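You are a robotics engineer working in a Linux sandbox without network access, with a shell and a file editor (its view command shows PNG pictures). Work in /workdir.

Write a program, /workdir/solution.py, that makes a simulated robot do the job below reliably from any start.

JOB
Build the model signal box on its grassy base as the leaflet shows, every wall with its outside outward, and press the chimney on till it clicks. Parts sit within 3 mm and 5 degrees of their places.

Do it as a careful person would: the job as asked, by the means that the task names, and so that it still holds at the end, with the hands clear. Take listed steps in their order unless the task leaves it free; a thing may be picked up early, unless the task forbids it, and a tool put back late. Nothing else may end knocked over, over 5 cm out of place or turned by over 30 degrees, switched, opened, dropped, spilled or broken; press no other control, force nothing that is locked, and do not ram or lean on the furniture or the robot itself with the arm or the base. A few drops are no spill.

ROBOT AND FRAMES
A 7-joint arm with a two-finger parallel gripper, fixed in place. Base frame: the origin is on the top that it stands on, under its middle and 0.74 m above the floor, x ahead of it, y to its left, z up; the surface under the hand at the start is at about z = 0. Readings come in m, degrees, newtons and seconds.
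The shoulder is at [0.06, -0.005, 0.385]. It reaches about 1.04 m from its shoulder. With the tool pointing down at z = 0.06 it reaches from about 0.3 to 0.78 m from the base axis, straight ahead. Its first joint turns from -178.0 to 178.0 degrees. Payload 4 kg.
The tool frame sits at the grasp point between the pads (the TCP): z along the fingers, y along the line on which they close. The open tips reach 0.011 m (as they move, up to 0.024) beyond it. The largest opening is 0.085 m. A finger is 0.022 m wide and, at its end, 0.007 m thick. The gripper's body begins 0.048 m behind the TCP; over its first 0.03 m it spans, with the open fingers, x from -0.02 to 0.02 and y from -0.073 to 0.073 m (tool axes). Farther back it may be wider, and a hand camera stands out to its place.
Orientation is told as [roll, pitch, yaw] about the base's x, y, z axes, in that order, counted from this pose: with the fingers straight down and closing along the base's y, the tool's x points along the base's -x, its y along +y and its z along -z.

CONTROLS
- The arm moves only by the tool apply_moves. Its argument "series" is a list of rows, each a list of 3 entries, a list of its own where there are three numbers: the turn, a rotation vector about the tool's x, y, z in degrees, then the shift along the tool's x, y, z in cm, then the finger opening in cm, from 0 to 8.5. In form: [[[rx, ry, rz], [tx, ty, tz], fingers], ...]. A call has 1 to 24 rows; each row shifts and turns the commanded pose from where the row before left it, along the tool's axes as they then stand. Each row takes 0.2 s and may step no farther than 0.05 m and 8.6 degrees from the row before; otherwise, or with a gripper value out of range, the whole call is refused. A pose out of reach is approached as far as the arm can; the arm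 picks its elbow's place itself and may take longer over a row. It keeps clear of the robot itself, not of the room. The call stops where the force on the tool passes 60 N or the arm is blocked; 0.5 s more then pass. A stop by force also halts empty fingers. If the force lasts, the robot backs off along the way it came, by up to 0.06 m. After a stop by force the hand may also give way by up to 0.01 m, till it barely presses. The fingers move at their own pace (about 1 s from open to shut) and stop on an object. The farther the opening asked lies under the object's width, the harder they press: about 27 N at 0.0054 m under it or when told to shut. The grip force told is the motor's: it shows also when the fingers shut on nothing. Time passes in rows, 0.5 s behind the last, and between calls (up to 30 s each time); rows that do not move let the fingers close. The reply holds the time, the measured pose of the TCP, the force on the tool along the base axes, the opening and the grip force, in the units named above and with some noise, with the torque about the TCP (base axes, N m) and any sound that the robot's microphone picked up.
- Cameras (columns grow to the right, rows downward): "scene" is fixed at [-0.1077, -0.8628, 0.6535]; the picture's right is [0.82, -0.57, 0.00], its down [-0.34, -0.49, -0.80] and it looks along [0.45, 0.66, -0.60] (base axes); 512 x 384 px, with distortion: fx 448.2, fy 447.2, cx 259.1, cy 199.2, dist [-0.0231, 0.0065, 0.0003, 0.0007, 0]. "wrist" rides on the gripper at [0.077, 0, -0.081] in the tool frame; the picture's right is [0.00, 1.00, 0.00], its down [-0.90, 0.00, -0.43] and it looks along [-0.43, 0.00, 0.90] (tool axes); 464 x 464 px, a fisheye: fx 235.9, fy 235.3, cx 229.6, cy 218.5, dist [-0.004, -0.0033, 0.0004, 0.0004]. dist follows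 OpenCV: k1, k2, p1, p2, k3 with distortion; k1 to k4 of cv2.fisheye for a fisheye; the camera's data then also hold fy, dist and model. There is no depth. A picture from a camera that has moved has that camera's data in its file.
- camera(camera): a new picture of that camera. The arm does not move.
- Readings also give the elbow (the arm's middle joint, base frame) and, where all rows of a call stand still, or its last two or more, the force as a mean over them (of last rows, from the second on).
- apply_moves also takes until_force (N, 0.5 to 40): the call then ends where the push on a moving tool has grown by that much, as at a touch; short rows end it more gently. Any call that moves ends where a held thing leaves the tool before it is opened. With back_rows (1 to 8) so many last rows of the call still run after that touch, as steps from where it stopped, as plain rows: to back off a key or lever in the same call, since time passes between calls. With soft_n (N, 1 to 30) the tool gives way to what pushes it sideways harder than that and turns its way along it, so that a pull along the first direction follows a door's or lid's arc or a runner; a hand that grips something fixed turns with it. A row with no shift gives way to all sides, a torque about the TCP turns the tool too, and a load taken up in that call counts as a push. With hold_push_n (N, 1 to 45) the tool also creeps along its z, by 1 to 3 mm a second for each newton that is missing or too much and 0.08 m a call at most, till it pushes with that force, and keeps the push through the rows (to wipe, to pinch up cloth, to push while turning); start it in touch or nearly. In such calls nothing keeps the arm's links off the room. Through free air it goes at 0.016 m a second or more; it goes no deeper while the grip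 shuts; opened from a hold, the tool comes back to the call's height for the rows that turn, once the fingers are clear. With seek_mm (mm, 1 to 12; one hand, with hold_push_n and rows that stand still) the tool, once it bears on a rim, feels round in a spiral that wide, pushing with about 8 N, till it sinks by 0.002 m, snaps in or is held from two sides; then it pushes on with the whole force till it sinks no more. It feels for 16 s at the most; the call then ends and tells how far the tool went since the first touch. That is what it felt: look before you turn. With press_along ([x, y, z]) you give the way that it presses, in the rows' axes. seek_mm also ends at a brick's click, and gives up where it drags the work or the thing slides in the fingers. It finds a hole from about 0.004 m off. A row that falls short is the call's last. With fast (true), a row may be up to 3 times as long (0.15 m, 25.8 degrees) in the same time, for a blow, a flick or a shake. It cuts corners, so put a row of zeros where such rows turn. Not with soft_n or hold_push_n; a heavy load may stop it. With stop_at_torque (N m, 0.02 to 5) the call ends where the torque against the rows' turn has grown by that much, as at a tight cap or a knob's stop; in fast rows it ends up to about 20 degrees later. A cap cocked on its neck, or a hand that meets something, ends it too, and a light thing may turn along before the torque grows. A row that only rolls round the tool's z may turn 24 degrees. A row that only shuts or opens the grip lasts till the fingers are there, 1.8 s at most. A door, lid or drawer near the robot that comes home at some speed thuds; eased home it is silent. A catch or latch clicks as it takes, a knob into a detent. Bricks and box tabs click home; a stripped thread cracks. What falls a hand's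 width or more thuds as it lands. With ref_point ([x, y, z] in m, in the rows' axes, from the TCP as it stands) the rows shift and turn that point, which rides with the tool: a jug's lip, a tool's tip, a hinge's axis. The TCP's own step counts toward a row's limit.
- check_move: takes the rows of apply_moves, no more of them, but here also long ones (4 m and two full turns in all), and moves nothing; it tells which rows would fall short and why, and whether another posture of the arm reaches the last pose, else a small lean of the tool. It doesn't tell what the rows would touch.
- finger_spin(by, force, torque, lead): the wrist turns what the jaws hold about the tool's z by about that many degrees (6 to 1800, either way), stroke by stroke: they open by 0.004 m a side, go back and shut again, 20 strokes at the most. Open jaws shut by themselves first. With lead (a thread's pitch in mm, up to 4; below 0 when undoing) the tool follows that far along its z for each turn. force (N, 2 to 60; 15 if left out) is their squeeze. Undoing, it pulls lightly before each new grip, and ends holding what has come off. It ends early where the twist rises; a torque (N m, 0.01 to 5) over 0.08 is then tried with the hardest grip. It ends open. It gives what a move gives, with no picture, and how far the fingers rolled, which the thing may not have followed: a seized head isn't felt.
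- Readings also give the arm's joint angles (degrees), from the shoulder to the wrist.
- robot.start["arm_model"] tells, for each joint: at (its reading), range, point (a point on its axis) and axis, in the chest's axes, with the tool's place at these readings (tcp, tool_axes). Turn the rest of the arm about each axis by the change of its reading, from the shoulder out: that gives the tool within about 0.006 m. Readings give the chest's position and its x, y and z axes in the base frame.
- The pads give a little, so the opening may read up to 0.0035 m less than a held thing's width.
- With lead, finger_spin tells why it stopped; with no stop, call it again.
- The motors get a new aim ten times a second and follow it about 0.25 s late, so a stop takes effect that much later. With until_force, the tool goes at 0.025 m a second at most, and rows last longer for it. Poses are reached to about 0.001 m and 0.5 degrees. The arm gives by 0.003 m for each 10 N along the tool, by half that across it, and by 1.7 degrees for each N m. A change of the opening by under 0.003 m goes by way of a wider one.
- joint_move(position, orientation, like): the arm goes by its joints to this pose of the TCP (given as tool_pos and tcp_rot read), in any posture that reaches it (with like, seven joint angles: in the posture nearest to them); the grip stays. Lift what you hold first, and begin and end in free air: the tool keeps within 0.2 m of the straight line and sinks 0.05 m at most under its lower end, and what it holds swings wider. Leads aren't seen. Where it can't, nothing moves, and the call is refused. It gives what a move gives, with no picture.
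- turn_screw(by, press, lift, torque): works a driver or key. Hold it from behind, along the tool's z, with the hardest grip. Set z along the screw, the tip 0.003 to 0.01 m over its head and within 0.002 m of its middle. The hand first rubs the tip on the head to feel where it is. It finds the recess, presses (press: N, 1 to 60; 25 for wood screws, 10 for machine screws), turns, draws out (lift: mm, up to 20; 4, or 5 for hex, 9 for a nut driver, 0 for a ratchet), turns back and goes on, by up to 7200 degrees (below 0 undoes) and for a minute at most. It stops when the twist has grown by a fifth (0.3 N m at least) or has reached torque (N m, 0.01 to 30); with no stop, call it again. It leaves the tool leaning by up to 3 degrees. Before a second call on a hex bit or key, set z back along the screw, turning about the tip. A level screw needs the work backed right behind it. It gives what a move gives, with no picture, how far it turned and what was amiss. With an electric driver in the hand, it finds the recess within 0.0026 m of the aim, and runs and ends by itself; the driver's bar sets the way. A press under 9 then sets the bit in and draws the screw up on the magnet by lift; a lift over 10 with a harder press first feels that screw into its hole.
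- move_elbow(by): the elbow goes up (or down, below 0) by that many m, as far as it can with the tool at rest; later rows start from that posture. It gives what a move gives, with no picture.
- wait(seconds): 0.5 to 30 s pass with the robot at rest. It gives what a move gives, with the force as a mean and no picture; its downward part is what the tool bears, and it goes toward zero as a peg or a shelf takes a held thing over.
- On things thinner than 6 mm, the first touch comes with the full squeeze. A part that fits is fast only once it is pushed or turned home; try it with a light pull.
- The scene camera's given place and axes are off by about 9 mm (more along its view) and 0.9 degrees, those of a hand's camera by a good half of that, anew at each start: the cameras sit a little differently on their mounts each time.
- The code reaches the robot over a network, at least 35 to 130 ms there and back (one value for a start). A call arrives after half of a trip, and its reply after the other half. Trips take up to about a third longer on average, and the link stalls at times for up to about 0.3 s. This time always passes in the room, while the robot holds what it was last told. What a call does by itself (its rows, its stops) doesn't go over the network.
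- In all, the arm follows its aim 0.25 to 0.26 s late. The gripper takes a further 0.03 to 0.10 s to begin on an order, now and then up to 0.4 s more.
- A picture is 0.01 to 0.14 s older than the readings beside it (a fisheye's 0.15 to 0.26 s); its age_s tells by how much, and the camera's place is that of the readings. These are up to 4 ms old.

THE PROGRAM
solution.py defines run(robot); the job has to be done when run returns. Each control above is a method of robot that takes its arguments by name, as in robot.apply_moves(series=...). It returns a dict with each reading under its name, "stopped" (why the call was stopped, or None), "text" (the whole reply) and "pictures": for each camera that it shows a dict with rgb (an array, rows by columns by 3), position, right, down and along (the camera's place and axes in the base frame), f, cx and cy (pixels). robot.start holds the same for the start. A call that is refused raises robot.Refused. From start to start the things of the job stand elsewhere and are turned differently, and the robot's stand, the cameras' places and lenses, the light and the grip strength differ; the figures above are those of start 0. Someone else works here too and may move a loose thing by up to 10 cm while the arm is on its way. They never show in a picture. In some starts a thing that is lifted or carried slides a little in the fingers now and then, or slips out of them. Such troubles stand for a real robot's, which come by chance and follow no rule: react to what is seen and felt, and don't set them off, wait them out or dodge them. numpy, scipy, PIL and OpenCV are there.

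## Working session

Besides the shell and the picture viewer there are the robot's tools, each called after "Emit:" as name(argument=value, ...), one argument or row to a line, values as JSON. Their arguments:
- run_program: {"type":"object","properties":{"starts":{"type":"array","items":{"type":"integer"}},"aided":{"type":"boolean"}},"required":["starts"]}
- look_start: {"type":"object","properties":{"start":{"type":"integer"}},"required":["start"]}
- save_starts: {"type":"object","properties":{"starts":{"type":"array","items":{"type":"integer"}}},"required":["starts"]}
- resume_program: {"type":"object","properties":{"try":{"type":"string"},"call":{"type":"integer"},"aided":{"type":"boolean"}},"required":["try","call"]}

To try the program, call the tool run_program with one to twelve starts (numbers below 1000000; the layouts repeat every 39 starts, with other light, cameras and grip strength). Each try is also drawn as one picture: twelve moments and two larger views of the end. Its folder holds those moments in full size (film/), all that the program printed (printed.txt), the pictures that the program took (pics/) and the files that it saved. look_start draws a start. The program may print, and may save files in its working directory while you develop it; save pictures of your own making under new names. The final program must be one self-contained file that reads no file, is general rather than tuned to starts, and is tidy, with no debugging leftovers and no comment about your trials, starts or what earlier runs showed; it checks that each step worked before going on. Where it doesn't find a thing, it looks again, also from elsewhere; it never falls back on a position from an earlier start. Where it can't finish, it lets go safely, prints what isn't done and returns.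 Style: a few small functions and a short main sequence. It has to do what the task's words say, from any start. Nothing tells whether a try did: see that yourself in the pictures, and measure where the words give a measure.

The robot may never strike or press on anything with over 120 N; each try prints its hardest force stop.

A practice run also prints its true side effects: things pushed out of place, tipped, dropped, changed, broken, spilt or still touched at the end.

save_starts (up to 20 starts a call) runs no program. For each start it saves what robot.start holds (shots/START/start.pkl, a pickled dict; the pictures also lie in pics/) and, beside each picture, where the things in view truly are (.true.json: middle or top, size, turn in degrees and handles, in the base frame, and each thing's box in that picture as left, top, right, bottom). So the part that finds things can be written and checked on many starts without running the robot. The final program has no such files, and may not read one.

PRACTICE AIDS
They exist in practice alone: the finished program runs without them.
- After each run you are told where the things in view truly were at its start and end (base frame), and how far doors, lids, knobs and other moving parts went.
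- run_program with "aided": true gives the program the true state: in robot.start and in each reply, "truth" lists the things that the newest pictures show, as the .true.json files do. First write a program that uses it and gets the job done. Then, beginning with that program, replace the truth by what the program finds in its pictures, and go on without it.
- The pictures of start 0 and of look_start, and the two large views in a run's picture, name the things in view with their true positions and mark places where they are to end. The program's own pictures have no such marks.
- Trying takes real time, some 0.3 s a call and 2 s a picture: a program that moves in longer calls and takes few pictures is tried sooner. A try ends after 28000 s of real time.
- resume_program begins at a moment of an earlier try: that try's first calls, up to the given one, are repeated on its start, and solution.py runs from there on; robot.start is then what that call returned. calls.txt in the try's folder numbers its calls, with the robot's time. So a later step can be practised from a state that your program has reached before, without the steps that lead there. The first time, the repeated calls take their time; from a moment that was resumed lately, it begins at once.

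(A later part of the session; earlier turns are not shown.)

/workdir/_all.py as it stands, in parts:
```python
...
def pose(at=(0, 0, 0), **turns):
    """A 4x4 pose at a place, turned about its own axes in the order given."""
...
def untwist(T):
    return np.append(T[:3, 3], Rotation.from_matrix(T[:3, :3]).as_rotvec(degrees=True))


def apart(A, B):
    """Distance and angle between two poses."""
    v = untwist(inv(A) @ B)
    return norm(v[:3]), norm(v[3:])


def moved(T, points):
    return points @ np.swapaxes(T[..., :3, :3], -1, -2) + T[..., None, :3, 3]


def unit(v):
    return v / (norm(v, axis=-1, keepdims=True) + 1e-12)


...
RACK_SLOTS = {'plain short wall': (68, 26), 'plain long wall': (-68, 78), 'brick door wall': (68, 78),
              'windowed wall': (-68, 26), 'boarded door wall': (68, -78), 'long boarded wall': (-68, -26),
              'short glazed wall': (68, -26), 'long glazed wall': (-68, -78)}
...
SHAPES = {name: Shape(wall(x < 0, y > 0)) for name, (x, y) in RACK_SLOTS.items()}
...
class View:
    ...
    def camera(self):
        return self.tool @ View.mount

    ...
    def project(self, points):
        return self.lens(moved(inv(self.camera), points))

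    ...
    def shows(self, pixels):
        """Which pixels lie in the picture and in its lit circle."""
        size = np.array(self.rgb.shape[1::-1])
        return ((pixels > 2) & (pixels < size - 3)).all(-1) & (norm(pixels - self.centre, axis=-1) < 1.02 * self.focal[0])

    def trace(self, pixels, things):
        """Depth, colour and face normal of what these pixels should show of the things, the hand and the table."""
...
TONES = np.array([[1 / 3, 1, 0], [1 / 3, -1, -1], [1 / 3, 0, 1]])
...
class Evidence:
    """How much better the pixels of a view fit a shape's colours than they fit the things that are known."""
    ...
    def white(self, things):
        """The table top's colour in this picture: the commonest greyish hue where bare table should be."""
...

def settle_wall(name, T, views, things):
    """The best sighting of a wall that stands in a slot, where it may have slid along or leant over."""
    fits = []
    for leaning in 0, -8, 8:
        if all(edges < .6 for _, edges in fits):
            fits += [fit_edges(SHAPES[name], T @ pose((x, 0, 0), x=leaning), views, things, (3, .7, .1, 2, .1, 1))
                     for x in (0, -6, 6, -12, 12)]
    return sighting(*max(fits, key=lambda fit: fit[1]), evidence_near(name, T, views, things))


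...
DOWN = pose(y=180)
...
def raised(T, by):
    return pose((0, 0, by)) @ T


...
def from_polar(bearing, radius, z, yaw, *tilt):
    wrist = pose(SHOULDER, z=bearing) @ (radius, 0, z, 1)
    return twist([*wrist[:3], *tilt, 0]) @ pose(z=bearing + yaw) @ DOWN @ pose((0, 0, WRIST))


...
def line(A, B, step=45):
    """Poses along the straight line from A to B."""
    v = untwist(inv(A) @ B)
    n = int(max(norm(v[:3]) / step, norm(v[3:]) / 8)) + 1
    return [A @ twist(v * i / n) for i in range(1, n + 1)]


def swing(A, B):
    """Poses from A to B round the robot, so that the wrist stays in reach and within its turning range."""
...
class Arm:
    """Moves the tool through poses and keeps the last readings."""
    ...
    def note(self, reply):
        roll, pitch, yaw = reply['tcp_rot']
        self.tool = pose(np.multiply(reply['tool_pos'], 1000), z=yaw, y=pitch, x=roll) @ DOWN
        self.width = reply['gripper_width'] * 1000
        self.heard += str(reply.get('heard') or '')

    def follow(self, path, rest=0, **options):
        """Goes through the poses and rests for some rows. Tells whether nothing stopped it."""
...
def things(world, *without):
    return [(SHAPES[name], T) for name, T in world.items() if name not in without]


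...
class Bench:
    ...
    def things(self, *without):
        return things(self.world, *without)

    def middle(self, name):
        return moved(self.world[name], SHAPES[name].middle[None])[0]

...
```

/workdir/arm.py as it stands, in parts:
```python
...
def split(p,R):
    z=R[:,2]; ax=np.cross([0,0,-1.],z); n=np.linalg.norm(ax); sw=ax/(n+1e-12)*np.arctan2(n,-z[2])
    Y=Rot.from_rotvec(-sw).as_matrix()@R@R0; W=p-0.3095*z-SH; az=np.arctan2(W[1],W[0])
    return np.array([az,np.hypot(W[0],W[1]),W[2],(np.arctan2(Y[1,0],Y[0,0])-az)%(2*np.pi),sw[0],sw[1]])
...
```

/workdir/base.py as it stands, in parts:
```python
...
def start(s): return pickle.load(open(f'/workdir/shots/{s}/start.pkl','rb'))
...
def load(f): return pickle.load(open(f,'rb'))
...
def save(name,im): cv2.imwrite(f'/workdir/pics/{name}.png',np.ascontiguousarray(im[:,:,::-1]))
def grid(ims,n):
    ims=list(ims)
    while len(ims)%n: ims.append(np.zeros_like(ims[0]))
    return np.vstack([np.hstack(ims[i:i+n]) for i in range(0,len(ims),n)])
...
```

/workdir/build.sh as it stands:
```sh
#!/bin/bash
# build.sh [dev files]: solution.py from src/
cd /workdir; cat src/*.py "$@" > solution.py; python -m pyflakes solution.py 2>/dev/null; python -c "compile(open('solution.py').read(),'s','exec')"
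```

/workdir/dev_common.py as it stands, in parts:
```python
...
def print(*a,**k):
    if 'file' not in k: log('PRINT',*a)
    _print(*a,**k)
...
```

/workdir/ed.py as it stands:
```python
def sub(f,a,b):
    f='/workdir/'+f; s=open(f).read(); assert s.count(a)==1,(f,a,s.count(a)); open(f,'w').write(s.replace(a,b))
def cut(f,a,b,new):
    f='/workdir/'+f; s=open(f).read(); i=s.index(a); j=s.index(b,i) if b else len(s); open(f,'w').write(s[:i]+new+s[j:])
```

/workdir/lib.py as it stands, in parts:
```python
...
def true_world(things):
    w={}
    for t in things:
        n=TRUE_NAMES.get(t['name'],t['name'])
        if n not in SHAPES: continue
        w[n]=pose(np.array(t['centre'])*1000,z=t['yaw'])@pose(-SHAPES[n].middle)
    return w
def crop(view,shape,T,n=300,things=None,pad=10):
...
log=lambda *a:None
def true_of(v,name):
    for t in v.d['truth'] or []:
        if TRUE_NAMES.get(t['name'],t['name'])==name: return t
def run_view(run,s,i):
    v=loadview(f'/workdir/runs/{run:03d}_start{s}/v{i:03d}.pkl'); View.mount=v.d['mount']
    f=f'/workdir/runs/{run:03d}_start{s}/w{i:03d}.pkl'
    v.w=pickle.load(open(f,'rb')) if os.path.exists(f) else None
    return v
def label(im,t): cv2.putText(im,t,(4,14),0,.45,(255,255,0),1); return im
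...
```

View /workdir/pics/a.png

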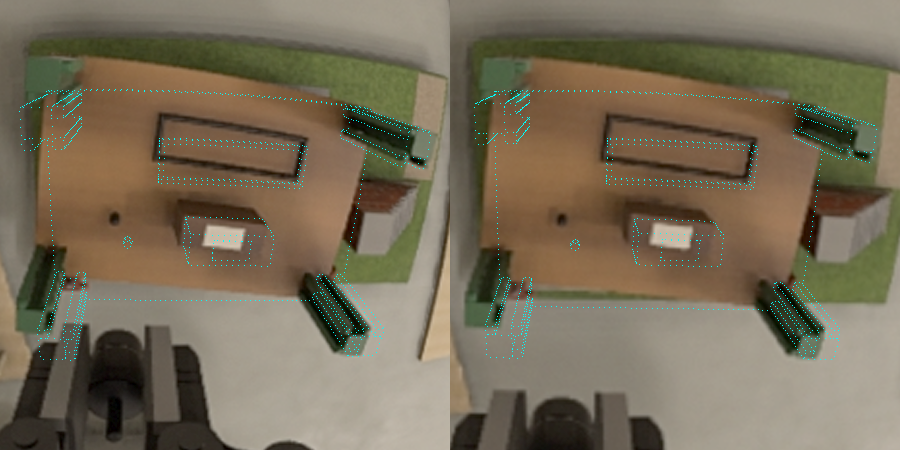

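```bash
cd /workdir && python - <<'E'
from lib import *
for i in range(41,47):
    v=run_view(16,6,i); print(i,true_of(v,'floor'))
v=run_view(16,6,43); print(load('shots/0/start.pkl').keys()); print(load('shots/0/start.pkl')['arm_model'])
E
sed -n '353,368p' runs/016_start6/replies.txt | cut -c1-330
```

```text
41 {'name': 'cabin floor', 'centre': [0.252, -0.37, 0.041], 'size': [0.146, 0.1, 0.056], 'yaw': -90.0, 'tilt': 0, 'foot_top_z': [0.013, 0.069]}
42 {'name': 'cabin floor', 'centre': [0.319, -0.189, 0.187], 'size': [0.146, 0.1, 0.056], 'yaw': 82.0, 'tilt': 0, 'foot_top_z': [0.158, 0.215]}
43 {'name': 'cabin floor', 'centre': [0.333, -0.09, 0.102], 'size': [0.146, 0.1, 0.056], 'yaw': 82.0, 'tilt': 0, 'foot_top_z': [0.074, 0.13]}
44 {'name': 'cabin floor', 'centre': [0.341, -0.088, 0.105], 'size': [0.146, 0.1, 0.056], 'yaw': 76.0, 'tilt': 2, 'foot_top_z': [0.074, 0.135]}
45 {'name': 'cabin floor', 'centre': [0.341, -0.088, 0.105], 'size': [0.146, 0.1, 0.056], 'yaw': 76.0, 'tilt': 2, 'foot_top_z': [0.074, 0.135]}
46 {'name': 'cabin floor', 'centre': [0.341, -0.088, 0.105], 'size': [0.146, 0.1, 0.056], 'yaw': 76.0, 'tilt': 2, 'foot_top_z': [0.074, 0.135]}
dict_keys(['stopped', 'text', 'time', 'tool_pos', 'tcp_rot', 'ft_force', 'torque', 'gripper_width', 'gripper_force', 'joint angles', 'elbow', 'chest position', 'chest axes', 'pictures', 'arm_model'])
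{'at': [-0.88, 32.07, 37.41, 82.17, -19.79, 72.38, -139.96], 'range': [[-175.0, 175.0], [-126.0, 126.0], [-175.0, 175.0], [2.0, 145.0], [-175.0, 175.0], [-117.0, 117.0], [-175.0, 175.0]], 'point': [[0.06, 0.0, -0.1283], [0.0599, -0.0054, 0.0], [0.1715, -0.0135, 0.1783], [0.2866, -0.0102, 0.3545], [0.442, -0.133, 0.2894], [0.5195, -0.1978, 0.2574], [0.5196, -0.1977, 0.09]], 'axis': [[0.0, 0.0, 1.0], [0.0154, 0.9999, 0.0], [-0.5309, 0.0082, -0.8474], [0.527, 0.7863, -0.3226], [-0.7298, 0.6132, 0.3024], [0.6433, 0.7656, 0.0001], [-0.0003, 0.0001, 1.0]], 'slides': [False, False, False, False, False, False, False], 'tcp': [0.5197, -0.1977, -0.0521], 'tool_axes': [[-1.0, 0.0, -0.0003], [0.0, 1.0, -0.0001], [0.0003, -0.0001, -1.0]]}
353 camera {'camera': 'wrist'} -> taken
354 apply_moves {'series': (5, [99.58, -0.2, -0.0], 0.0)} -> time: 539.3 | tool_pos: [0.3186, -0.0887, 0.1886] | tcp_rot: [0.0, 0.2, -97.6] | ft_force: [0.1, -0.1, -0.9] | mean force: [0.11, 0.46, -0.82] | torque: [0.01, -0.01, 0.02] | gripper_width: 0.0139 | gripper_force: 38.4 |     
355 apply_moves {'series': (7, [-0.0, -0.0, 51.2], 0.0), 'until_force': 5} -> time: 541.9 | tool_pos: [0.3181, -0.0889, 0.1373] | tcp_rot: [0.0, 0.2, -97.5] | ft_force: [0.7, 0.4, -0.7] | torque: [-0.01, 0.01, -0.01] | gripper_width: 0.0139 | gripper_force: 39.0 |     
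356 apply_moves {'series': (2, [0.35, 1.42, -0.1], 0.0)} -> time: 542.9 | tool_pos: [0.3195, -0.0885, 0.1373] | tcp_rot: [0.0, 0.2, -97.6] | ft_force: [1.4, 0.0, -1.2] | torque: [0.0, 0.0, 0.01] | gripper_width: 0.0139 | gripper_force: 39.0 |     
357 apply_moves {'series': (17, [-0.0, 0.0, 25.0], 0.0), 'until_force': 3} -> time: 546.9 | tool_pos: [0.3202, -0.0883, 0.1117] | tcp_rot: [0.0, 0.3, -97.6] | ft_force: [0.0, -0.1, -1.1] | torque: [-0.01, -0.02, 0.0] | gripper_width: 0.0139 | gripper_force: 38.7 |     
358 apply_moves {'series': (2, [-0.55, -0.58, -0.7], 0.0)} -> time: 547.9 | tool_pos: [0.3196, -0.0898, 0.1129] | tcp_rot: [0.0, 0.2, -97.6] | ft_force: [-0.4, -0.1, -0.9] | torque: [0.0, 0.0, -0.01] | gripper_width: 0.0139 | gripper_force: 38.5 |     
359 apply_moves {'series': (2, [1.07, -0.18, 0.5], 0.0)} -> time: 548.9 | tool_pos: [0.3196, -0.0885, 0.1122] | tcp_rot: [0.0, 0.2, -97.6] | ft_force: [0.4, 1.5, -1.3] | torque: [0.01, 0.01, 0.01] | gripper_width: 0.0139 | gripper_force: 38.9 |     
360 apply_moves {'series': (7, [-0.0, 0.0, 7.0], 0.0), 'until_force': 4} -> time: 550.9 | tool_pos: [0.3192, -0.0885, 0.1057] | tcp_rot: [0.0, 0.2, -97.6] | ft_force: [0.0, -0.1, -1.1] | torque: [0.02, -0.01, 0.01] | gripper_width: 0.0139 | gripper_force: 38.7 |     
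361 apply_moves {'series': (5, [-0.0, 0.0, 5.0], 0.0), 'until_force': 4} -> time: 552.1 | tool_pos: [0.3194, -0.0884, 0.1046] | tcp_rot: [0.0, 0.1, -97.6] | ft_force: [-0.1, -0.3, -0.2] | torque: [-0.06, -0.01, -0.01] | gripper_width: 0.0139 | gripper_force: 39.1 |      stopped in row 3: the force on the tool changed by as much 
362 apply_moves {'series': (8, [-0.01, 0.0, 8.0], 0.0), 'until_force': 7} -> time: 553.5 | tool_pos: [0.3195, -0.0887, 0.1046] | tcp_rot: [0.0, 0.1, -97.7] | ft_force: [0.4, -0.8, -0.9] | torque: [0.03, -0.01, -0.02] | gripper_width: 0.0139 | gripper_force: 37.8 |      stopped in row 4: the force on the tool changed by as much a
363 apply_moves {'series': (1, [0.0, -0.0, 0.0], 2.6)} -> time: 554.5 | tool_pos: [0.3194, -0.0873, 0.1047] | tcp_rot: [0.1, 0.1, -97.6] | ft_force: [-0.7, 0.0, 0.5] | mean force: [-0.25, 0.31, 0.14] | torque: [-0.02, 0.0, 0.03] | gripper_width: 0.0258 | gripper_force: 0.0 |     
364 apply_moves {'series': (7, [0.1, -0.0, -60.0], 2.6)} -> time: 556.5 | tool_pos: [0.3199, -0.0869, 0.1641] | tcp_rot: [0.1, 0.1, -97.6] | ft_force: [-0.4, 0.3, -0.1] | mean force: [-0.11, 0.24, 0.99] | torque: [0.01, 0.01, -0.01] | gripper_width: 0.0258 | gripper_force: 0.1 |     
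365 camera {'camera': 'wrist'} -> taken
366 apply_moves {'series': (13, [-331.25, 328.91, 71.44], 8.5)} -> time: 559.9 | tool_pos: [0.4364, -0.5353, 0.0928] | tcp_rot: [0.3, 0.0, -139.6] | ft_force: [0.0, -0.8, -0.1] | mean force: [-0.02, -0.54, -0.24] | torque: [-0.02, 0.0, 0.0] | gripper_width: 0.0852 | gripper_force: 0.0 |     
367 apply_moves {'series': (4, [0.0, -0.0, 18.43], 8.5), 'until_force': 7} -> time: 561.7 | tool_pos: [0.4365, -0.5354, 0.0739] | tcp_rot: [0.3, 0.0, -139.6] | ft_force: [-0.6, -0.1, -1.2] | mean force: [-0.08, 0.31, -0.24] | torque: [0.03, 0.0, 0.01] | gripper_width: 0.0852 | gripper_force: 0.1 |     
368 camera {'camera': 'wrist'} -> taken
```

```bash
cd /workdir && cat > dev1.py <<'E'


def run(robot):
    r=robot.start; show=lambda r:print(r['time'],r['tool_pos'],r['tcp_rot'],r['joint angles'],r['elbow'],r['stopped'])
    show(r)
    for by in .05,.3,.3:
        r=robot.move_elbow(by=by); show(r); print(r['text'].split('\n')[-1][:300], r['text'][:200])
    r=robot.apply_moves(series=[[[0,0,0],[0,0,0],0]]*2); show(r)
E
./build.sh dev1.py
```

```text
(no output)
```

Emit:
resume_program(
  try="016_start31",
  call=200,
)

```text
start 31: the program ran to its end; ended at 347 s after 4 calls; force stops 0; side effects: cabin lower right is still touched; picture: runs/017_start31/film.png
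truly, at the start (base frame, m): grassy kit base middle [0.296, 0.091, 0.04], turned 19.0 degrees; windowed long brick wall middle [0.311, 0.436, 0.034], turned -90.0 degrees; plain long brick wall middle [0.363, 0.436, 0.034], turned -90.0 degrees; plain short brick wall middle [0.311, 0.3, 0.034], turned -90.0 degrees; brick door wall middle [0.363, 0.3, 0.034], turned -90.0 degrees; long boarded wall middle [0.259, 0.436, 0.031], turned -90.0 degrees; boarded door wall middle [0.207, 0.3, 0.031], turned -90.0 degrees; short glazed wall middle [0.259, 0.3, 0.031], turned -90.0 degrees; locking frame middle [0.264, -0.372, 0.009], turned -16.0 degrees; cabin floor middle [0.252, -0.17, 0.041], turned -90.0 degrees; lever frame middle [0.469, -0.321, 0.018], turned 24.0 degrees; round stove middle [0.497, -0.195, 0.018], turned -29.0 degrees; slate roof middle [0.393, -0.175, 0.03], turned -90.0 degrees; brick staircase middle [0.139, -0.27, 0.037], turned 2.0 degrees; brick chimney middle [0.151, -0.219, 0.024], turned 89.0 degrees; signal box leaflet middle [0.57, 0.08, 0.133], turned -90.0 degrees
truly, at the end (base frame, m): grassy kit base middle [0.296, 0.091, 0.04], turned 19.0 degrees; windowed long brick wall middle [0.311, 0.436, 0.034], turned -90.0 degrees; plain long brick wall middle [0.317, 0.142, 0.046], turned -161.0 degrees; plain short brick wall middle [0.269, 0.081, 0.046], turned -71.0 degrees; brick door wall middle [0.362, 0.3, 0.073], turned -90.0 degrees; long glazed wall middle [0.207, 0.436, 0.031], turned -90.0 degrees; long boarded wall middle [0.259, 0.436, 0.031], turned -90.0 degrees; boarded door wall middle [0.207, 0.3, 0.031], turned -90.0 degrees; short glazed wall middle [0.259, 0.3, 0.031], turned -90.0 degrees; locking frame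 middle [0.33, 0.103, 0.031], turned -161.0 degrees; cabin floor middle [0.252, -0.17, 0.041], turned -90.0 degrees; lever frame middle [0.469, -0.321, 0.018], turned 24.0 degrees; round stove middle [0.497, -0.195, 0.018], turned -29.0 degrees; slate roof middle [0.393, -0.175, 0.03], turned -90.0 degrees; brick staircase middle [0.22, 0.076, 0.049], turned 19.0 degrees; brick chimney middle [0.151, -0.219, 0.024], turned 89.0 degrees
342.2 [0.3617, 0.2995, 0.0983] [0.4, -0.1, -90.1] [71.9, 49.3, 40.6, 112.2, 128.1, -38.5, -88.0] [0.163, 0.3058, 0.6553] None
344.6 [0.3622, 0.2996, 0.098] [0.4, -0.1, -90.2] [49.9, 43.3, 7.3, 111.3, 169.2, -25.8, -125.0] [0.2495, 0.2196, 0.6883] None
chest axes: [[1.0, 0.0, 0.0], [0.0, 1.0, 0.0], [0.0, 0.0, 1.0]] time: 344.6
tool_pos: [0.3622, 0.2996, 0.098]
tcp_rot: [0.4, -0.1, -90.2]
ft_force: [0.4, -0.8, -0.3]
torque: [0.01, 0.03, 0.02]
gripper_width: 0.0044
gripper_force: 38.4
joint angles: [49.9, 43.3, 7.
345.5 [0.362, 0.2995, 0.0979] [0.3, -0.1, -90.1] [50.0, 43.3, 7.3, 111.3, 169.1, -25.8, -125.0] [0.2495, 0.2196, 0.6883] None
chest axes: [[1.0, 0.0, 0.0], [0.0, 1.0, 0.0], [0.0, 0.0, 1.0]] time: 345.5
tool_pos: [0.362, 0.2995, 0.0979]
tcp_rot: [0.3, -0.1, -90.1]
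ft_force: [0.5, 0.7, 0.1]
torque: [-0.05, 0.0, 0.01]
gripper_width: 0.0044
gripper_force: 37.6
joint angles: [50.0, 43.3, 7.3,
346.4 [0.362, 0.2995, 0.0979] [0.3, -0.1, -90.1] [50.0, 43.3, 7.3, 111.3, 169.1, -25.8, -125.0] [0.2495, 0.2196, 0.6883] None
chest axes: [[1.0, 0.0, 0.0], [0.0, 1.0, 0.0], [0.0, 0.0, 1.0]] time: 346.4
tool_pos: [0.362, 0.2995, 0.0979]
tcp_rot: [0.3, -0.1, -90.1]
ft_force: [0.8, 0.0, -0.3]
torque: [0.01, 0.0, 0.02]
gripper_width: 0.0044
gripper_force: 38.2
joint angles: [50.0, 43.3, 7.3,
347.4 [0.362, 0.2995, 0.0979] [0.3, -0.1, -90.1] [50.0, 43.3, 7.3, 111.3, 169.1, -25.8, -125.0] [0.2495, 0.2196, 0.6883] None
```

```bash
cd /workdir; for s in 6 14 19 25 33 37; do grep settle_wall runs/016_start$s/log.txt | grep -E "long|windowed" | sed "s/^/$s /; s/settle_wall//" | cut -c1-120; done | awk '{print}' | head -70
```

```text
6 [135 v24]  plain long wall -> S(c3.02 e0.74 [357.84 232.64   6.    -0.2    0.19 -88.19])
6 [137 v25]  plain long wall -> S(c3.23 e0.76 [357.6  232.72   6.    -0.46   0.44 -88.1 ])
6 [252 v28]  plain long wall -> S(c2.92 e0.84 [310.41  99.34   6.01  -0.72   0.7  -88.17])
6 [255 v29]  plain long wall -> S(c3.14 e0.79 [311.63 102.2    6.     0.25  -0.22 -88.11])
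6 [306 v36]  windowed wall -> S(c3.51 e0.81 [306.59 234.74   6.     0.21  -0.21 -88.14])
6 [308 v37]  windowed wall -> S(c3.54 e0.69 [306.51 234.77   6.     0.14  -0.14 -88.12])
14 [125 v22]  plain long wall -> S(c3.57 e0.72 [362.42 185.7    6.    -0.75   0.76 -89.93])
14 [127 v23]  plain long wall -> S(c3.40 e0.71 [362.45 185.7    5.99  -0.76   0.76 -89.95])
14 [197 v30]  windowed wall -> S(c3.61 e0.76 [310.59 182.32   5.99  -0.26   0.26 -89.94])
14 [199 v31]  windowed wall -> S(c3.62 e0.72 [310.3  182.51   5.99  -0.53   0.54 -89.79])
14 [311 v34]  windowed wall -> S(c2.49 e0.87 [311.82  54.43   6.     0.14  -0.14 -90.04])
14 [314 v35]  windowed wall -> S(c2.40 e0.60 [311.8   54.66   6.02   0.2   -0.21 -90.21])
14 [538 v57]  long boarded wall -> S(c0.38 e0.86 [258.52 185.95   6.     0.44  -0.45 -89.94])
14 [540 v58]  long boarded wall -> S(c0.49 e0.70 [258.86 185.69   6.     0.7   -0.7  -90.  ])
14 [570 v60]  long boarded wall -> S(c0.23 e0.82 [362.62  55.33   6.    -0.31  -0.3   89.62])
14 [572 v61]  long boarded wall -> S(c0.77 e0.83 [362.46  49.83   6.    -0.13  -0.13  89.51])
14 [638 v68]  long glazed wall -> S(c0.80 e0.84 [206.75 185.86   6.     0.05  -0.06 -89.97])
14 [640 v69]  long glazed wall -> S(c1.20 e0.85 [206.53 185.86   5.99  -0.12   0.12 -90.  ])
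14 [668 v72]  long glazed wall -> S(c3.61 e0.76 [ 317.95 -133.36   80.04   -0.08   -0.05   92.03])
19 [116 v22]  plain long wall -> S(c3.19 e0.83 [363.38 235.27   6.     0.18  -0.19 -90.1 ])
19 [118 v23]  plain long wall -> S(c3.23 e0.73 [363.41 235.21   5.92   0.31  -0.35 -90.05])
19 [177 v30]  windowed wall -> S(c3.58 e0.55 [310.43 235.75   6.    -0.63   0.63 -90.11])
19 [179 v31]  windowed wall -> S(c2.44 e0.67 [310.54 248.41   6.    -0.54   0.54 -89.9 ])
19 [195 v38]  windowed wall -> S(c3.50 e0.86 [310.6  235.81   6.    -0.13   0.13 -89.87])
19 [197 v39]  windowed wall -> S(c3.29 e0.75 [311.13 236.24   6.1    0.19  -0.14 -89.95])
19 [380 v73]  long boarded wall -> S(c0.49 e0.81 [259.2  236.05   6.    -0.24   0.25 -89.95])
19 [382 v74]  long boarded wall -> S(c0.93 e0.76 [259.31 236.35   6.05  -0.24   0.24 -89.94])
19 [439 v82]  long glazed wall -> S(c0.72 e0.69 [206.68 235.43   6.     0.5   -0.51 -89.9 ])
19 [441 v83]  long glazed wall -> S(c1.16 e0.48 [206.63 236.87   6.01   0.37  -0.38 -89.9 ])
25 [136 v22]  plain long wall -> S(c3.22 e0.80 [352.96 221.01   6.     0.34  -0.32 -86.98])
25 [138 v23]  plain long wall -> S(c3.28 e0.78 [352.82 220.99   6.07   0.12  -0.09 -87.  ])
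25 [210 v30]  windowed wall -> S(c2.23 e0.69 [302.12 205.27   6.     0.56  -0.53 -87.  ])
25 [212 v31]  windowed wall -> S(c2.88 e0.74 [301.49 217.77   5.98   0.51  -0.49 -87.  ])
25 [228 v38]  windowed wall -> S(c3.58 e0.76 [300.85 218.03   5.99   0.26  -0.24 -86.67])
25 [230 v39]  windowed wall -> S(c3.53 e0.63 [300.65 217.88   6.05  -0.13   0.13 -86.91])
25 [387 v58]  long boarded wall -> S(c0.41 e0.85 [248.88 215.03   6.    -0.02   0.02 -86.91])
25 [389 v59]  long boarded wall -> S(c0.38 e0.85 [248.82 215.     5.99  -0.07   0.07 -86.96])
25 [448 v66]  long glazed wall -> S(c2.81 e0.81 [196.6  212.1    5.99  -0.59   0.54 -86.88])
25 [450 v67]  long glazed wall -> S(c2.41 e0.75 [196.81 212.19   5.87  -0.1    0.08 -86.83])
33 [257 v32]  plain long wall -> S(c3.42 e0.76 [362.15 432.36   5.99  -0.13   0.15 -90.34])
33 [259 v33]  plain long wall -> S(c3.22 e0.56 [363.26 426.92   5.99   0.76  -0.75 -90.22])
33 [349 v36]  plain long wall -> S(c3.35 e0.76 [310.55 310.82   6.01  -0.5    0.5  -90.22])
33 [351 v37]  plain long wall -> S(c3.45 e0.63 [311.08 308.4    6.01  -0.07   0.06 -90.22])
33 [409 v44]  windowed wall -> S(c3.62 e0.64 [311.26 431.66   6.     0.55  -0.56 -90.6 ])
33 [411 v45]  windowed wall -> S(c3.45 e0.57 [311.21 438.19   6.04   0.14  -0.14 -90.18])
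33 [641 v77]  long boarded wall -> S(c0.89 e0.84 [258.66 436.81   6.     0.18  -0.17 -90.02])
33 [643 v78]  long boarded wall -> S(c0.99 e0.74 [258.8  436.72   6.04   0.21  -0.18 -90.17])
33 [707 v85]  long glazed wall -> S(c1.04 e0.72 [207.45 435.69   6.     0.4   -0.4  -90.08])
33 [709 v86]  long glazed wall -> S(c1.03 e0.73 [207.03 435.64   6.     0.11  -0.1  -90.11])
37 [143 v32]  plain long wall -> S(c2.89 e0.74 [363.46 235.99   6.     0.56  -0.56 -90.1 ])
37 [145 v33]  plain long wall -> S(c3.17 e0.80 [363.39 235.93   6.03   0.45  -0.44 -90.09])
37 [205 v40]  windowed wall -> S(c2.26 e0.79 [311.23 223.02   6.     0.15  -0.14 -89.96])
37 [207 v41]  windowed wall -> S(c3.05 e0.80 [311.32 235.66   6.     0.15  -0.15 -89.98])
37 [223 v48]  windowed wall -> S(c3.58 e0.74 [311.18 235.71   6.     0.38  -0.37 -90.14])
37 [225 v49]  windowed wall -> S(c3.65 e0.66 [311.02 235.99   6.05  -0.03   0.06 -89.93])
37 [436 v72]  long boarded wall -> S(c0.36 e0.85 [259.06 236.04   6.    -0.08   0.08 -90.01])
37 [438 v73]  long boarded wall -> S(c0.43 e0.85 [259.2  235.88   5.98   0.08  -0.04 -90.08])
37 [496 v80]  long glazed wall -> S(c1.01 e0.76 [206.76 235.79   5.99  -0.16   0.16 -89.97])
37 [498 v81]  long glazed wall -> S(c0.89 e0.81 [206.94 235.81   5.99  -0.01   0.03 -90.07])
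37 [523 v83]  long glazed wall -> S(c0.74 e0.76 [259.11 225.31   6.    -0.37   0.38 -89.85])
37 [525 v84]  long glazed wall -> S(c0.43 e0.83 [259.07 236.61   5.99  -0.31   0.32 -89.88])
37 [541 v91]  long glazed wall -> S(c0.72 e0.75 [259.13 236.54   6.    -0.33   0.34 -89.94])
37 [543 v92]  long glazed wall -> S(c0.57 e0.81 [259.19 236.51   6.    -0.24   0.25 -89.97])
```

```bash
cd /workdir && python - <<'E'
from lib import *
ims=[]
for s,i,n in (6,24,'plain long wall'),(6,25,'plain long wall'),(14,30,'windowed wall'),(14,31,'windowed wall'),(33,32,'plain long wall'),(33,33,'plain long wall'),(25,30,'windowed wall'),(19,31,'windowed wall'):
    v=run_view(16,s,i); t=true_of(v,n); T=true_world([t])[n]
    ims.append(label(crop(v,SHAPES[n],T,330,things=[]),f'{s} v{i}'))
save('a',grid(ims,4))
E
```

```text
(no output)
```

View /workdir/pics/a.png

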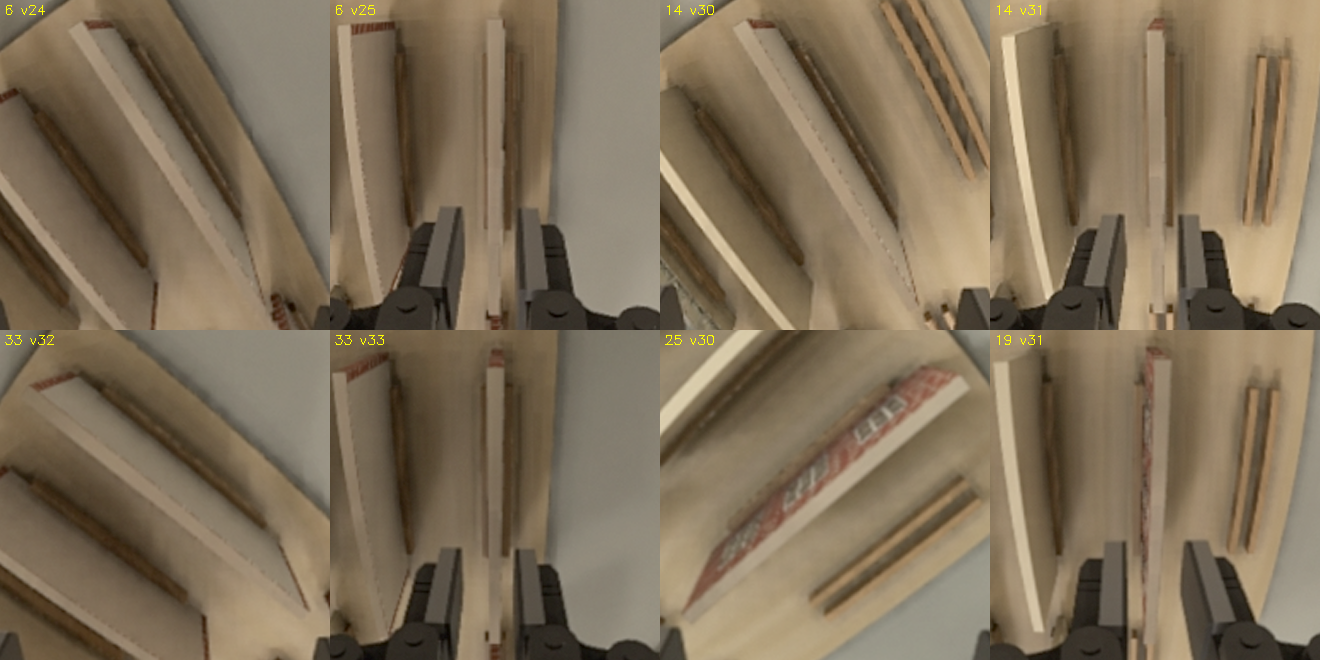

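```bash
cd /workdir && cat > tex2.py <<'E'
from lib import *
acc=collections.defaultdict(list)
for s in 7,18,19,25,27,29,33,37,14:
    for i in range(len(glob.glob(f'runs/016_start{s}/v*.pkl'))):
        v=run_view(16,s,i)
        if i<10: continue
        W=v.d['world']; eye=v.camera[:3,3]; wh=None
        for n in RACK_SLOTS:
            t=true_of(v,n)
            if not t or n not in W or t['tilt']>1: continue
            T=W[n].copy(); S=SHAPES[n]; c=np.array(t['centre'])*1000; e=(c-moved(T,S.middle[None])[0])@T[:3,:3]
            if abs(e[1])>1.2 or abs(e[0])>1.2: continue
            for side in -1,1:
                d=eye-c; cos=side*T[:3,1]@unit(d)
                if cos<.33 or norm(d)>330: continue
                X,Z=np.meshgrid(np.arange(-64,64,.5)+.25,np.arange(59,-3,-.5)-.25); P=moved(T,np.c_[X.ravel(),np.full(X.size,2.5*side),Z.ravel()])
                px=v.project(P); sub=px.reshape(*X.shape,2)[::4,::4].reshape(-1,2)
                vis=(v.trace(sub,things(W,n))[0]>norm(P.reshape(*X.shape,3)[::4,::4].reshape(-1,3)-eye,axis=1)-1)&v.shows(sub)
                if vis.mean()<.3: continue
                vis=cv2.resize(cv2.erode(np.uint8(vis).reshape(31,64),np.ones((2,2))),X.shape[::-1],interpolation=0)>0
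                im=cv2.remap(v.rgb,np.float32(px.reshape(*X.shape,2)),None,cv2.INTER_CUBIC).astype(np.float32)
                if wh is None: wh=Evidence.white(type('e',(),dict(view=v))(),things(W))
                im/=wh; im[~vis]=np.nan; acc[n,side].append((cos/norm(d)**2,im))
tex={k:np.nanmedian([im for _,im in sorted(a,key=lambda p:-p[0])[:14]],0) for k,a in acc.items()}
pickle.dump(tex,open('tex.pkl','wb')); ims=[]
for n in RACK_SLOTS:
    for side in -1,1:
        im=np.uint8(np.clip(np.nan_to_num(tex.get((n,side),np.zeros((124,256,3))))*200,0,255)); im=cv2.resize(im,None,fx=1.5,fy=1.5)
        for x in range(-60,61,10): im[-5:,int((x+64)*3)]=(0,255,255)
        for z in range(0,60,10): im[int((59-z)*3),:5]=(0,255,255)
        ims.append(label(im,f'{n} {side} {len(acc[n,side])}'))
save('a',grid(ims,4))
E
time python tex2.py 2>&1 | tail -3
```

```text
/workdir/tex2.py:24: RuntimeWarning: All-NaN slice encountered
  tex={k:np.nanmedian([im for _,im in sorted(a,key=lambda p:-p[0])[:14]],0) for k,a in acc.items()}
real	0m27.809s
user	0m26.941s
sys	0m0.432s
```

View /workdir/pics/a.png

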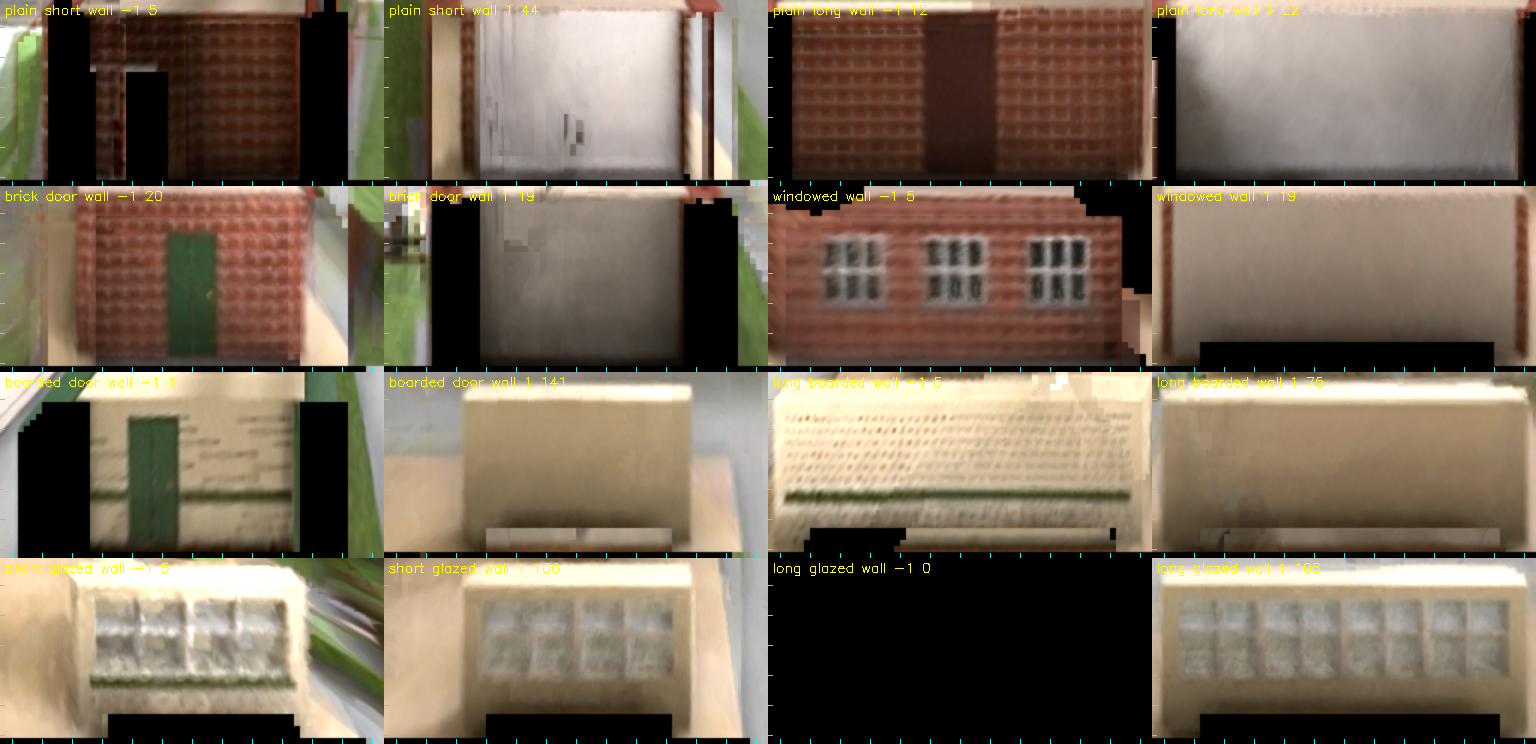

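```bash
cd /workdir && cat > dev1.py <<'E'


def run(robot):
    arm=Arm(robot); arm.opening=0
    show=lambda r:print(r['time'],r['tool_pos'],r['tcp_rot'],r['joint angles'],r['stopped'],r['gripper_width'])
    def check(path):
        path=[arm.aim,*path]; rows=[[v[3:].tolist(),(v[:3]/10).tolist(),0] for v in (untwist(inv(A)@B) for A,B in zip(path,path[1:]))]
        r=robot.check_move(series=rows); print({k:str(v)[:400] for k,v in r.items()})
    G=pose((391,124,160),z=109)@DOWN
    check(swing(arm.aim,G)[1::2]); check(line(arm.aim,raised(arm.aim,100)))
    arm.follow(line(arm.aim,raised(arm.aim,60))); arm.follow(swing(arm.aim,from_polar(25,400,245,260,0,0)),rest=2)
    T=from_polar(25,400,245,180,0,0)
    r=robot.joint_move(position=(T[:3,3]/1000).tolist(),orientation=[0,0,205],like=[25,20,0,80,0,70,0]); show(r); print(r['text'][-200:]); arm.note(r); arm.aim=arm.tool
    check(swing(arm.aim,G)); print(arm.follow(swing(arm.aim,G),rest=2),untwist(inv(G)@arm.tool))
E
./build.sh dev1.py; python - <<'E'
from lib import *
tex=load('tex.pkl')
for k,(x0,x1,z0,z1) in {('short glazed wall',1):(-30,30,21,43),('short glazed wall',-1):(-30,30,21,43),('long glazed wall',1):(-50,50,21,43),('windowed wall',-1):(25,43,22,40),('long boarded wall',-1):(-50,50,17,19),('brick door wall',-1):(-6,6,5,40),('plain long wall',-1):(-9,9,5,50),('long boarded wall',1):(-50,50,20,45)}.items():
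    t=np.log(tex[k][int((59-z1)*2):int((59-z0)*2),int((x0+64)*2):int((x1+64)*2)].reshape(-1,3)+.05)@TONES; print(k,np.nanmean(t,0),np.nanstd(t,0))
for s in 7,18,25,27,29,31,33,37:
    n=len(glob.glob(f'runs/016_start{s}/v*.pkl')); T={}
    for i in range(n):
        for t in load(f'runs/016_start{s}/v{i:03d}.pkl')['truth'] or []: T[t['name']]=t['tilt']
    print(s,{k:v for k,v in T.items() if v>1})
E
```

```text
('short glazed wall', 1) [-0.31  0.05 -0.11] [0.1  0.02 0.04]
('short glazed wall', -1) [-0.14  0.05 -0.09] [0.18 0.02 0.05]
('long glazed wall', 1) [-0.32  0.04 -0.09] [0.12 0.02 0.04]
('windowed wall', -1) [-0.8   0.06 -0.07] [0.44 0.05 0.06]
('long boarded wall', -1) [-0.97  0.   -0.48] [0.19 0.05 0.12]
('brick door wall', -1) [-1.14 -0.26 -0.37] [0.14 0.06 0.03]
('plain long wall', -1) [-1.5   0.47 -0.18] [0.13 0.03 0.04]
('long boarded wall', 1) [-0.41  0.16 -0.24] [0.08 0.01 0.01]
7 {}
18 {}
25 {}
27 {}
29 {}
31 {'brick door wall': 90, 'lever frame': 8}
33 {}
37 {}
```

Emit:
resume_program(
  try="016_start31",
  call=200,
)

```text
start 31: the program crashed; ended at 342 s after 0 calls; force stops 0; side effects: cabin lower right is still touched; picture: runs/018_start31/film.png
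truly, at the start (base frame, m): grassy kit base middle [0.296, 0.091, 0.04], turned 19.0 degrees; windowed long brick wall middle [0.311, 0.436, 0.034], turned -90.0 degrees; plain long brick wall middle [0.363, 0.436, 0.034], turned -90.0 degrees; plain short brick wall middle [0.311, 0.3, 0.034], turned -90.0 degrees; brick door wall middle [0.363, 0.3, 0.034], turned -90.0 degrees; long boarded wall middle [0.259, 0.436, 0.031], turned -90.0 degrees; boarded door wall middle [0.207, 0.3, 0.031], turned -90.0 degrees; short glazed wall middle [0.259, 0.3, 0.031], turned -90.0 degrees; locking frame middle [0.264, -0.372, 0.009], turned -16.0 degrees; cabin floor middle [0.252, -0.17, 0.041], turned -90.0 degrees; lever frame middle [0.469, -0.321, 0.018], turned 24.0 degrees; round stove middle [0.497, -0.195, 0.018], turned -29.0 degrees; slate roof middle [0.393, -0.175, 0.03], turned -90.0 degrees; brick staircase middle [0.139, -0.27, 0.037], turned 2.0 degrees; brick chimney middle [0.151, -0.219, 0.024], turned 89.0 degrees; signal box leaflet middle [0.57, 0.08, 0.133], turned -90.0 degrees
truly, at the end (base frame, m): grassy kit base middle [0.296, 0.091, 0.04], turned 19.0 degrees; windowed long brick wall middle [0.311, 0.436, 0.034], turned -90.0 degrees; plain long brick wall middle [0.317, 0.142, 0.046], turned -161.0 degrees; plain short brick wall middle [0.269, 0.081, 0.046], turned -71.0 degrees; brick door wall middle [0.362, 0.3, 0.074], turned -90.0 degrees; long glazed wall middle [0.207, 0.436, 0.031], turned -90.0 degrees; long boarded wall middle [0.259, 0.436, 0.031], turned -90.0 degrees; boarded door wall middle [0.207, 0.3, 0.031], turned -90.0 degrees; short glazed wall middle [0.259, 0.3, 0.031], turned -90.0 degrees; locking frame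 middle [0.33, 0.103, 0.031], turned -161.0 degrees; cabin floor middle [0.252, -0.17, 0.041], turned -90.0 degrees; lever frame middle [0.469, -0.321, 0.018], turned 24.0 degrees; round stove middle [0.497, -0.195, 0.018], turned -29.0 degrees; slate roof middle [0.393, -0.175, 0.03], turned -90.0 degrees; brick staircase middle [0.22, 0.076, 0.049], turned 19.0 degrees; brick chimney middle [0.151, -0.219, 0.024], turned 89.0 degrees
Traceback (most recent call last):
  File "solution.py", line 1280, in run
    arm=Arm(robot); arm.opening=0
  File "solution.py", line 707, in __init__
    picture = robot.start['pictures']['wrist']
              ~~~~~~~~~~~~~~~~~~~~~~~^^^^^^^^^
KeyError: 'wrist'
```

```bash
cd /workdir && sed -i "s/    arm=Arm(robot); arm.opening=0/    robot.start['pictures']=robot.camera(camera='wrist')['pictures']; arm=Arm(robot); arm.opening=0; import os; print(os.path.exists('\/workdir\/runs\/016_start31\/c04.pkl'))/" dev1.py && ./build.sh dev1.py
```

```text
(no output)
```

Emit:
resume_program(
  try="016_start31",
  call=200,
)

```text
start 31: the program crashed; ended at 346 s after 6 calls; force stops 0; side effects: cabin lower right is still touched; picture: runs/019_start31/film.png
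truly, at the start (base frame, m): grassy kit base middle [0.296, 0.091, 0.04], turned 19.0 degrees; windowed long brick wall middle [0.311, 0.436, 0.034], turned -90.0 degrees; plain long brick wall middle [0.363, 0.436, 0.034], turned -90.0 degrees; plain short brick wall middle [0.311, 0.3, 0.034], turned -90.0 degrees; brick door wall middle [0.363, 0.3, 0.034], turned -90.0 degrees; long boarded wall middle [0.259, 0.436, 0.031], turned -90.0 degrees; boarded door wall middle [0.207, 0.3, 0.031], turned -90.0 degrees; short glazed wall middle [0.259, 0.3, 0.031], turned -90.0 degrees; locking frame middle [0.264, -0.372, 0.009], turned -16.0 degrees; cabin floor middle [0.252, -0.17, 0.041], turned -90.0 degrees; lever frame middle [0.469, -0.321, 0.018], turned 24.0 degrees; round stove middle [0.497, -0.195, 0.018], turned -29.0 degrees; slate roof middle [0.393, -0.175, 0.03], turned -90.0 degrees; brick staircase middle [0.139, -0.27, 0.037], turned 2.0 degrees; brick chimney middle [0.151, -0.219, 0.024], turned 89.0 degrees; signal box leaflet middle [0.57, 0.08, 0.133], turned -90.0 degrees
truly, at the end (base frame, m): grassy kit base middle [0.296, 0.091, 0.04], turned 19.0 degrees; windowed long brick wall middle [0.311, 0.436, 0.034], turned -90.0 degrees; plain long brick wall middle [0.317, 0.142, 0.046], turned -161.0 degrees; plain short brick wall middle [0.269, 0.081, 0.046], turned -71.0 degrees; brick door wall middle [0.425, 0.17, 0.299], turned -75.0 degrees; long glazed wall middle [0.207, 0.436, 0.031], turned -90.0 degrees; long boarded wall middle [0.259, 0.436, 0.031], turned -90.0 degrees; boarded door wall middle [0.207, 0.3, 0.031], turned -90.0 degrees; short glazed wall middle [0.259, 0.3, 0.031], turned -90.0 degrees; locking frame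 middle [0.33, 0.103, 0.031], turned -161.0 degrees; cabin floor middle [0.252, -0.17, 0.041], turned -90.0 degrees; lever frame middle [0.469, -0.321, 0.018], turned 24.0 degrees; round stove middle [0.497, -0.195, 0.018], turned -29.0 degrees; slate roof middle [0.393, -0.175, 0.03], turned -90.0 degrees; brick staircase middle [0.22, 0.076, 0.049], turned 19.0 degrees; brick chimney middle [0.151, -0.219, 0.024], turned 89.0 degrees
True
{'stopped': 'None', 'text': 'would fall short: row 10 (row 10: joint 6, 7 at its end (1 is at the shoulder); short by 0.012 m and 12.0 degrees; another posture of the arm reaches the last pose)', 'would fall short': 'row 10 (row 10: joint 6, 7 at its end (1 is at the shoulder); short by 0.012 m and 12.0 degrees; another posture of the arm reaches the last pose)', 'pictures': '{}'}
{'stopped': 'None', 'text': 'every row is in reach', 'every row is in reach': '', 'pictures': '{}'}
Traceback (most recent call last):
  File "solution.py", line 1289, in run
    r=robot.joint_move(position=(T[:3,3]/1000).tolist(),orientation=[0,0,205],like=[25,20,0,80,0,70,0]); show(r); print(r['text'][-200:]); arm.note(r); arm.aim=arm.tool
Refused: it found no way there; nothing moved
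```

```bash
cd /workdir && python - <<'E'
from ed import *
cut('dev1.py',"    check(swing(arm.aim,G)[1","    check(swing(arm.aim,G));",'''    arm.follow(line(arm.aim,raised(arm.aim,60)))
    b=25; T=from_polar(b,330,150,260,*(pose(z=b)[:2,:2]@(0,-22)))
    arm.follow(swing(arm.aim,T),rest=2); show(robot.move_elbow(by=.3))
    r=robot.joint_move(position=(T[:3,3]/1000).tolist(),orientation=Rotation.from_matrix((T@DOWN)[:3,:3]).as_euler('xyz',degrees=True).tolist(),like=[b,10,0,120,0,15,80]); show(r); arm.note(r); arm.aim=arm.tool; print(apart(T,arm.tool))
''')
E
./build.sh dev1.py
```

```text
(no output)
```

Emit:
resume_program(
  try="016_start31",
  call=200,
)

```text
start 31: the program crashed; ended at 347 s after 5 calls; force stops 0; side effects: cabin lower right is still touched; picture: runs/020_start31/film.png
truly, at the start (base frame, m): grassy kit base middle [0.296, 0.091, 0.04], turned 19.0 degrees; windowed long brick wall middle [0.311, 0.436, 0.034], turned -90.0 degrees; plain long brick wall middle [0.363, 0.436, 0.034], turned -90.0 degrees; plain short brick wall middle [0.311, 0.3, 0.034], turned -90.0 degrees; brick door wall middle [0.363, 0.3, 0.034], turned -90.0 degrees; long boarded wall middle [0.259, 0.436, 0.031], turned -90.0 degrees; boarded door wall middle [0.207, 0.3, 0.031], turned -90.0 degrees; short glazed wall middle [0.259, 0.3, 0.031], turned -90.0 degrees; locking frame middle [0.264, -0.372, 0.009], turned -16.0 degrees; cabin floor middle [0.252, -0.17, 0.041], turned -90.0 degrees; lever frame middle [0.469, -0.321, 0.018], turned 24.0 degrees; round stove middle [0.497, -0.195, 0.018], turned -29.0 degrees; slate roof middle [0.393, -0.175, 0.03], turned -90.0 degrees; brick staircase middle [0.139, -0.27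, 0.037], turned 2.0 degrees; brick chimney middle [0.151, -0.219, 0.024], turned 89.0 degrees; signal box leaflet middle [0.57, 0.08, 0.133], turned -90.0 degrees
truly, at the end (base frame, m): grassy kit base middle [0.296, 0.091, 0.04], turned 19.0 degrees; windowed long brick wall middle [0.311, 0.436, 0.034], turned -90.0 degrees; plain long brick wall middle [0.317, 0.142, 0.046], turned -161.0 degrees; plain short brick wall middle [0.269, 0.081, 0.046], turned -71.0 degrees; brick door wall middle [0.475, 0.193, 0.228], turned -74.0 degrees; long glazed wall middle [0.207, 0.436, 0.031], turned -90.0 degrees; long boarded wall middle [0.259, 0.436, 0.031], turned -90.0 degrees; boarded door wall middle [0.207, 0.3, 0.031], turned -90.0 degrees; short glazed wall middle [0.259, 0.3, 0.031], turned -90.0 degrees; locking frame middle [0.33, 0.103, 0.031], turned -161.0 degrees; cabin floor middle [0.252, -0.17, 0.041], turned -90.0 degrees; lever frame middle [0.469, -0.321, 0.018], turned 24.0 degrees; round stove middle [0.497, -0.195, 0.018], turned -29.0 degrees; slate roof middle [0.393, -0.175, 0.03], turned -90.0 degrees; brick staircase middle [0.22, 0.076, 0.049], turned 19.0 degrees; brick chimney middle [0.151, -0.219, 0.024], turned 89.0 degrees
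True
346.5 [0.4662, 0.1887, 0.2507] [21.8, 3.6, -74.4] [49.6, 20.2, 31.4, 123.4, 145.1, -20.2, -65.9] None 0.0044
Traceback (most recent call last):
  File "solution.py", line 1289, in run
    r=robot.joint_move(position=(T[:3,3]/1000).tolist(),orientation=Rotation.from_matrix((T@DOWN)[:3,:3]).as_euler('xyz',degrees=True).tolist(),like=[b,10,0,120,0,15,80]); show(r); arm.note(r); arm.aim=arm.tool; print(apart(T,arm.tool))
Refused: it found no way there; nothing moved
```

```bash
cd /workdir && python - <<'E'
from ed import *
cut('dev1.py',"    r=robot.joint_move(","    check(swing(arm.aim,G));",'''    r=robot.wait(seconds=.5); j=np.array(r['joint angles']); flip=j*(1,1,1,1,1,-1,1)+(0,0,0,0,-180,0,180)
    for name,like in ('flip',flip),('same',j),('none',None),('flip',flip),('half',(flip+j)/2),('canon',[b,10,0,120,0,15,80]):
        try:
            r=robot.joint_move(position=list(r['tool_pos']),orientation=list(r['tcp_rot']),**({} if like is None else dict(like=[float(x) for x in like]))); print(name,end=' '); show(r)
        except robot.Refused as e: print(name,e)
    arm.note(r); arm.aim=arm.tool
''')
E
./build.sh dev1.py
```

```text
(no output)
```

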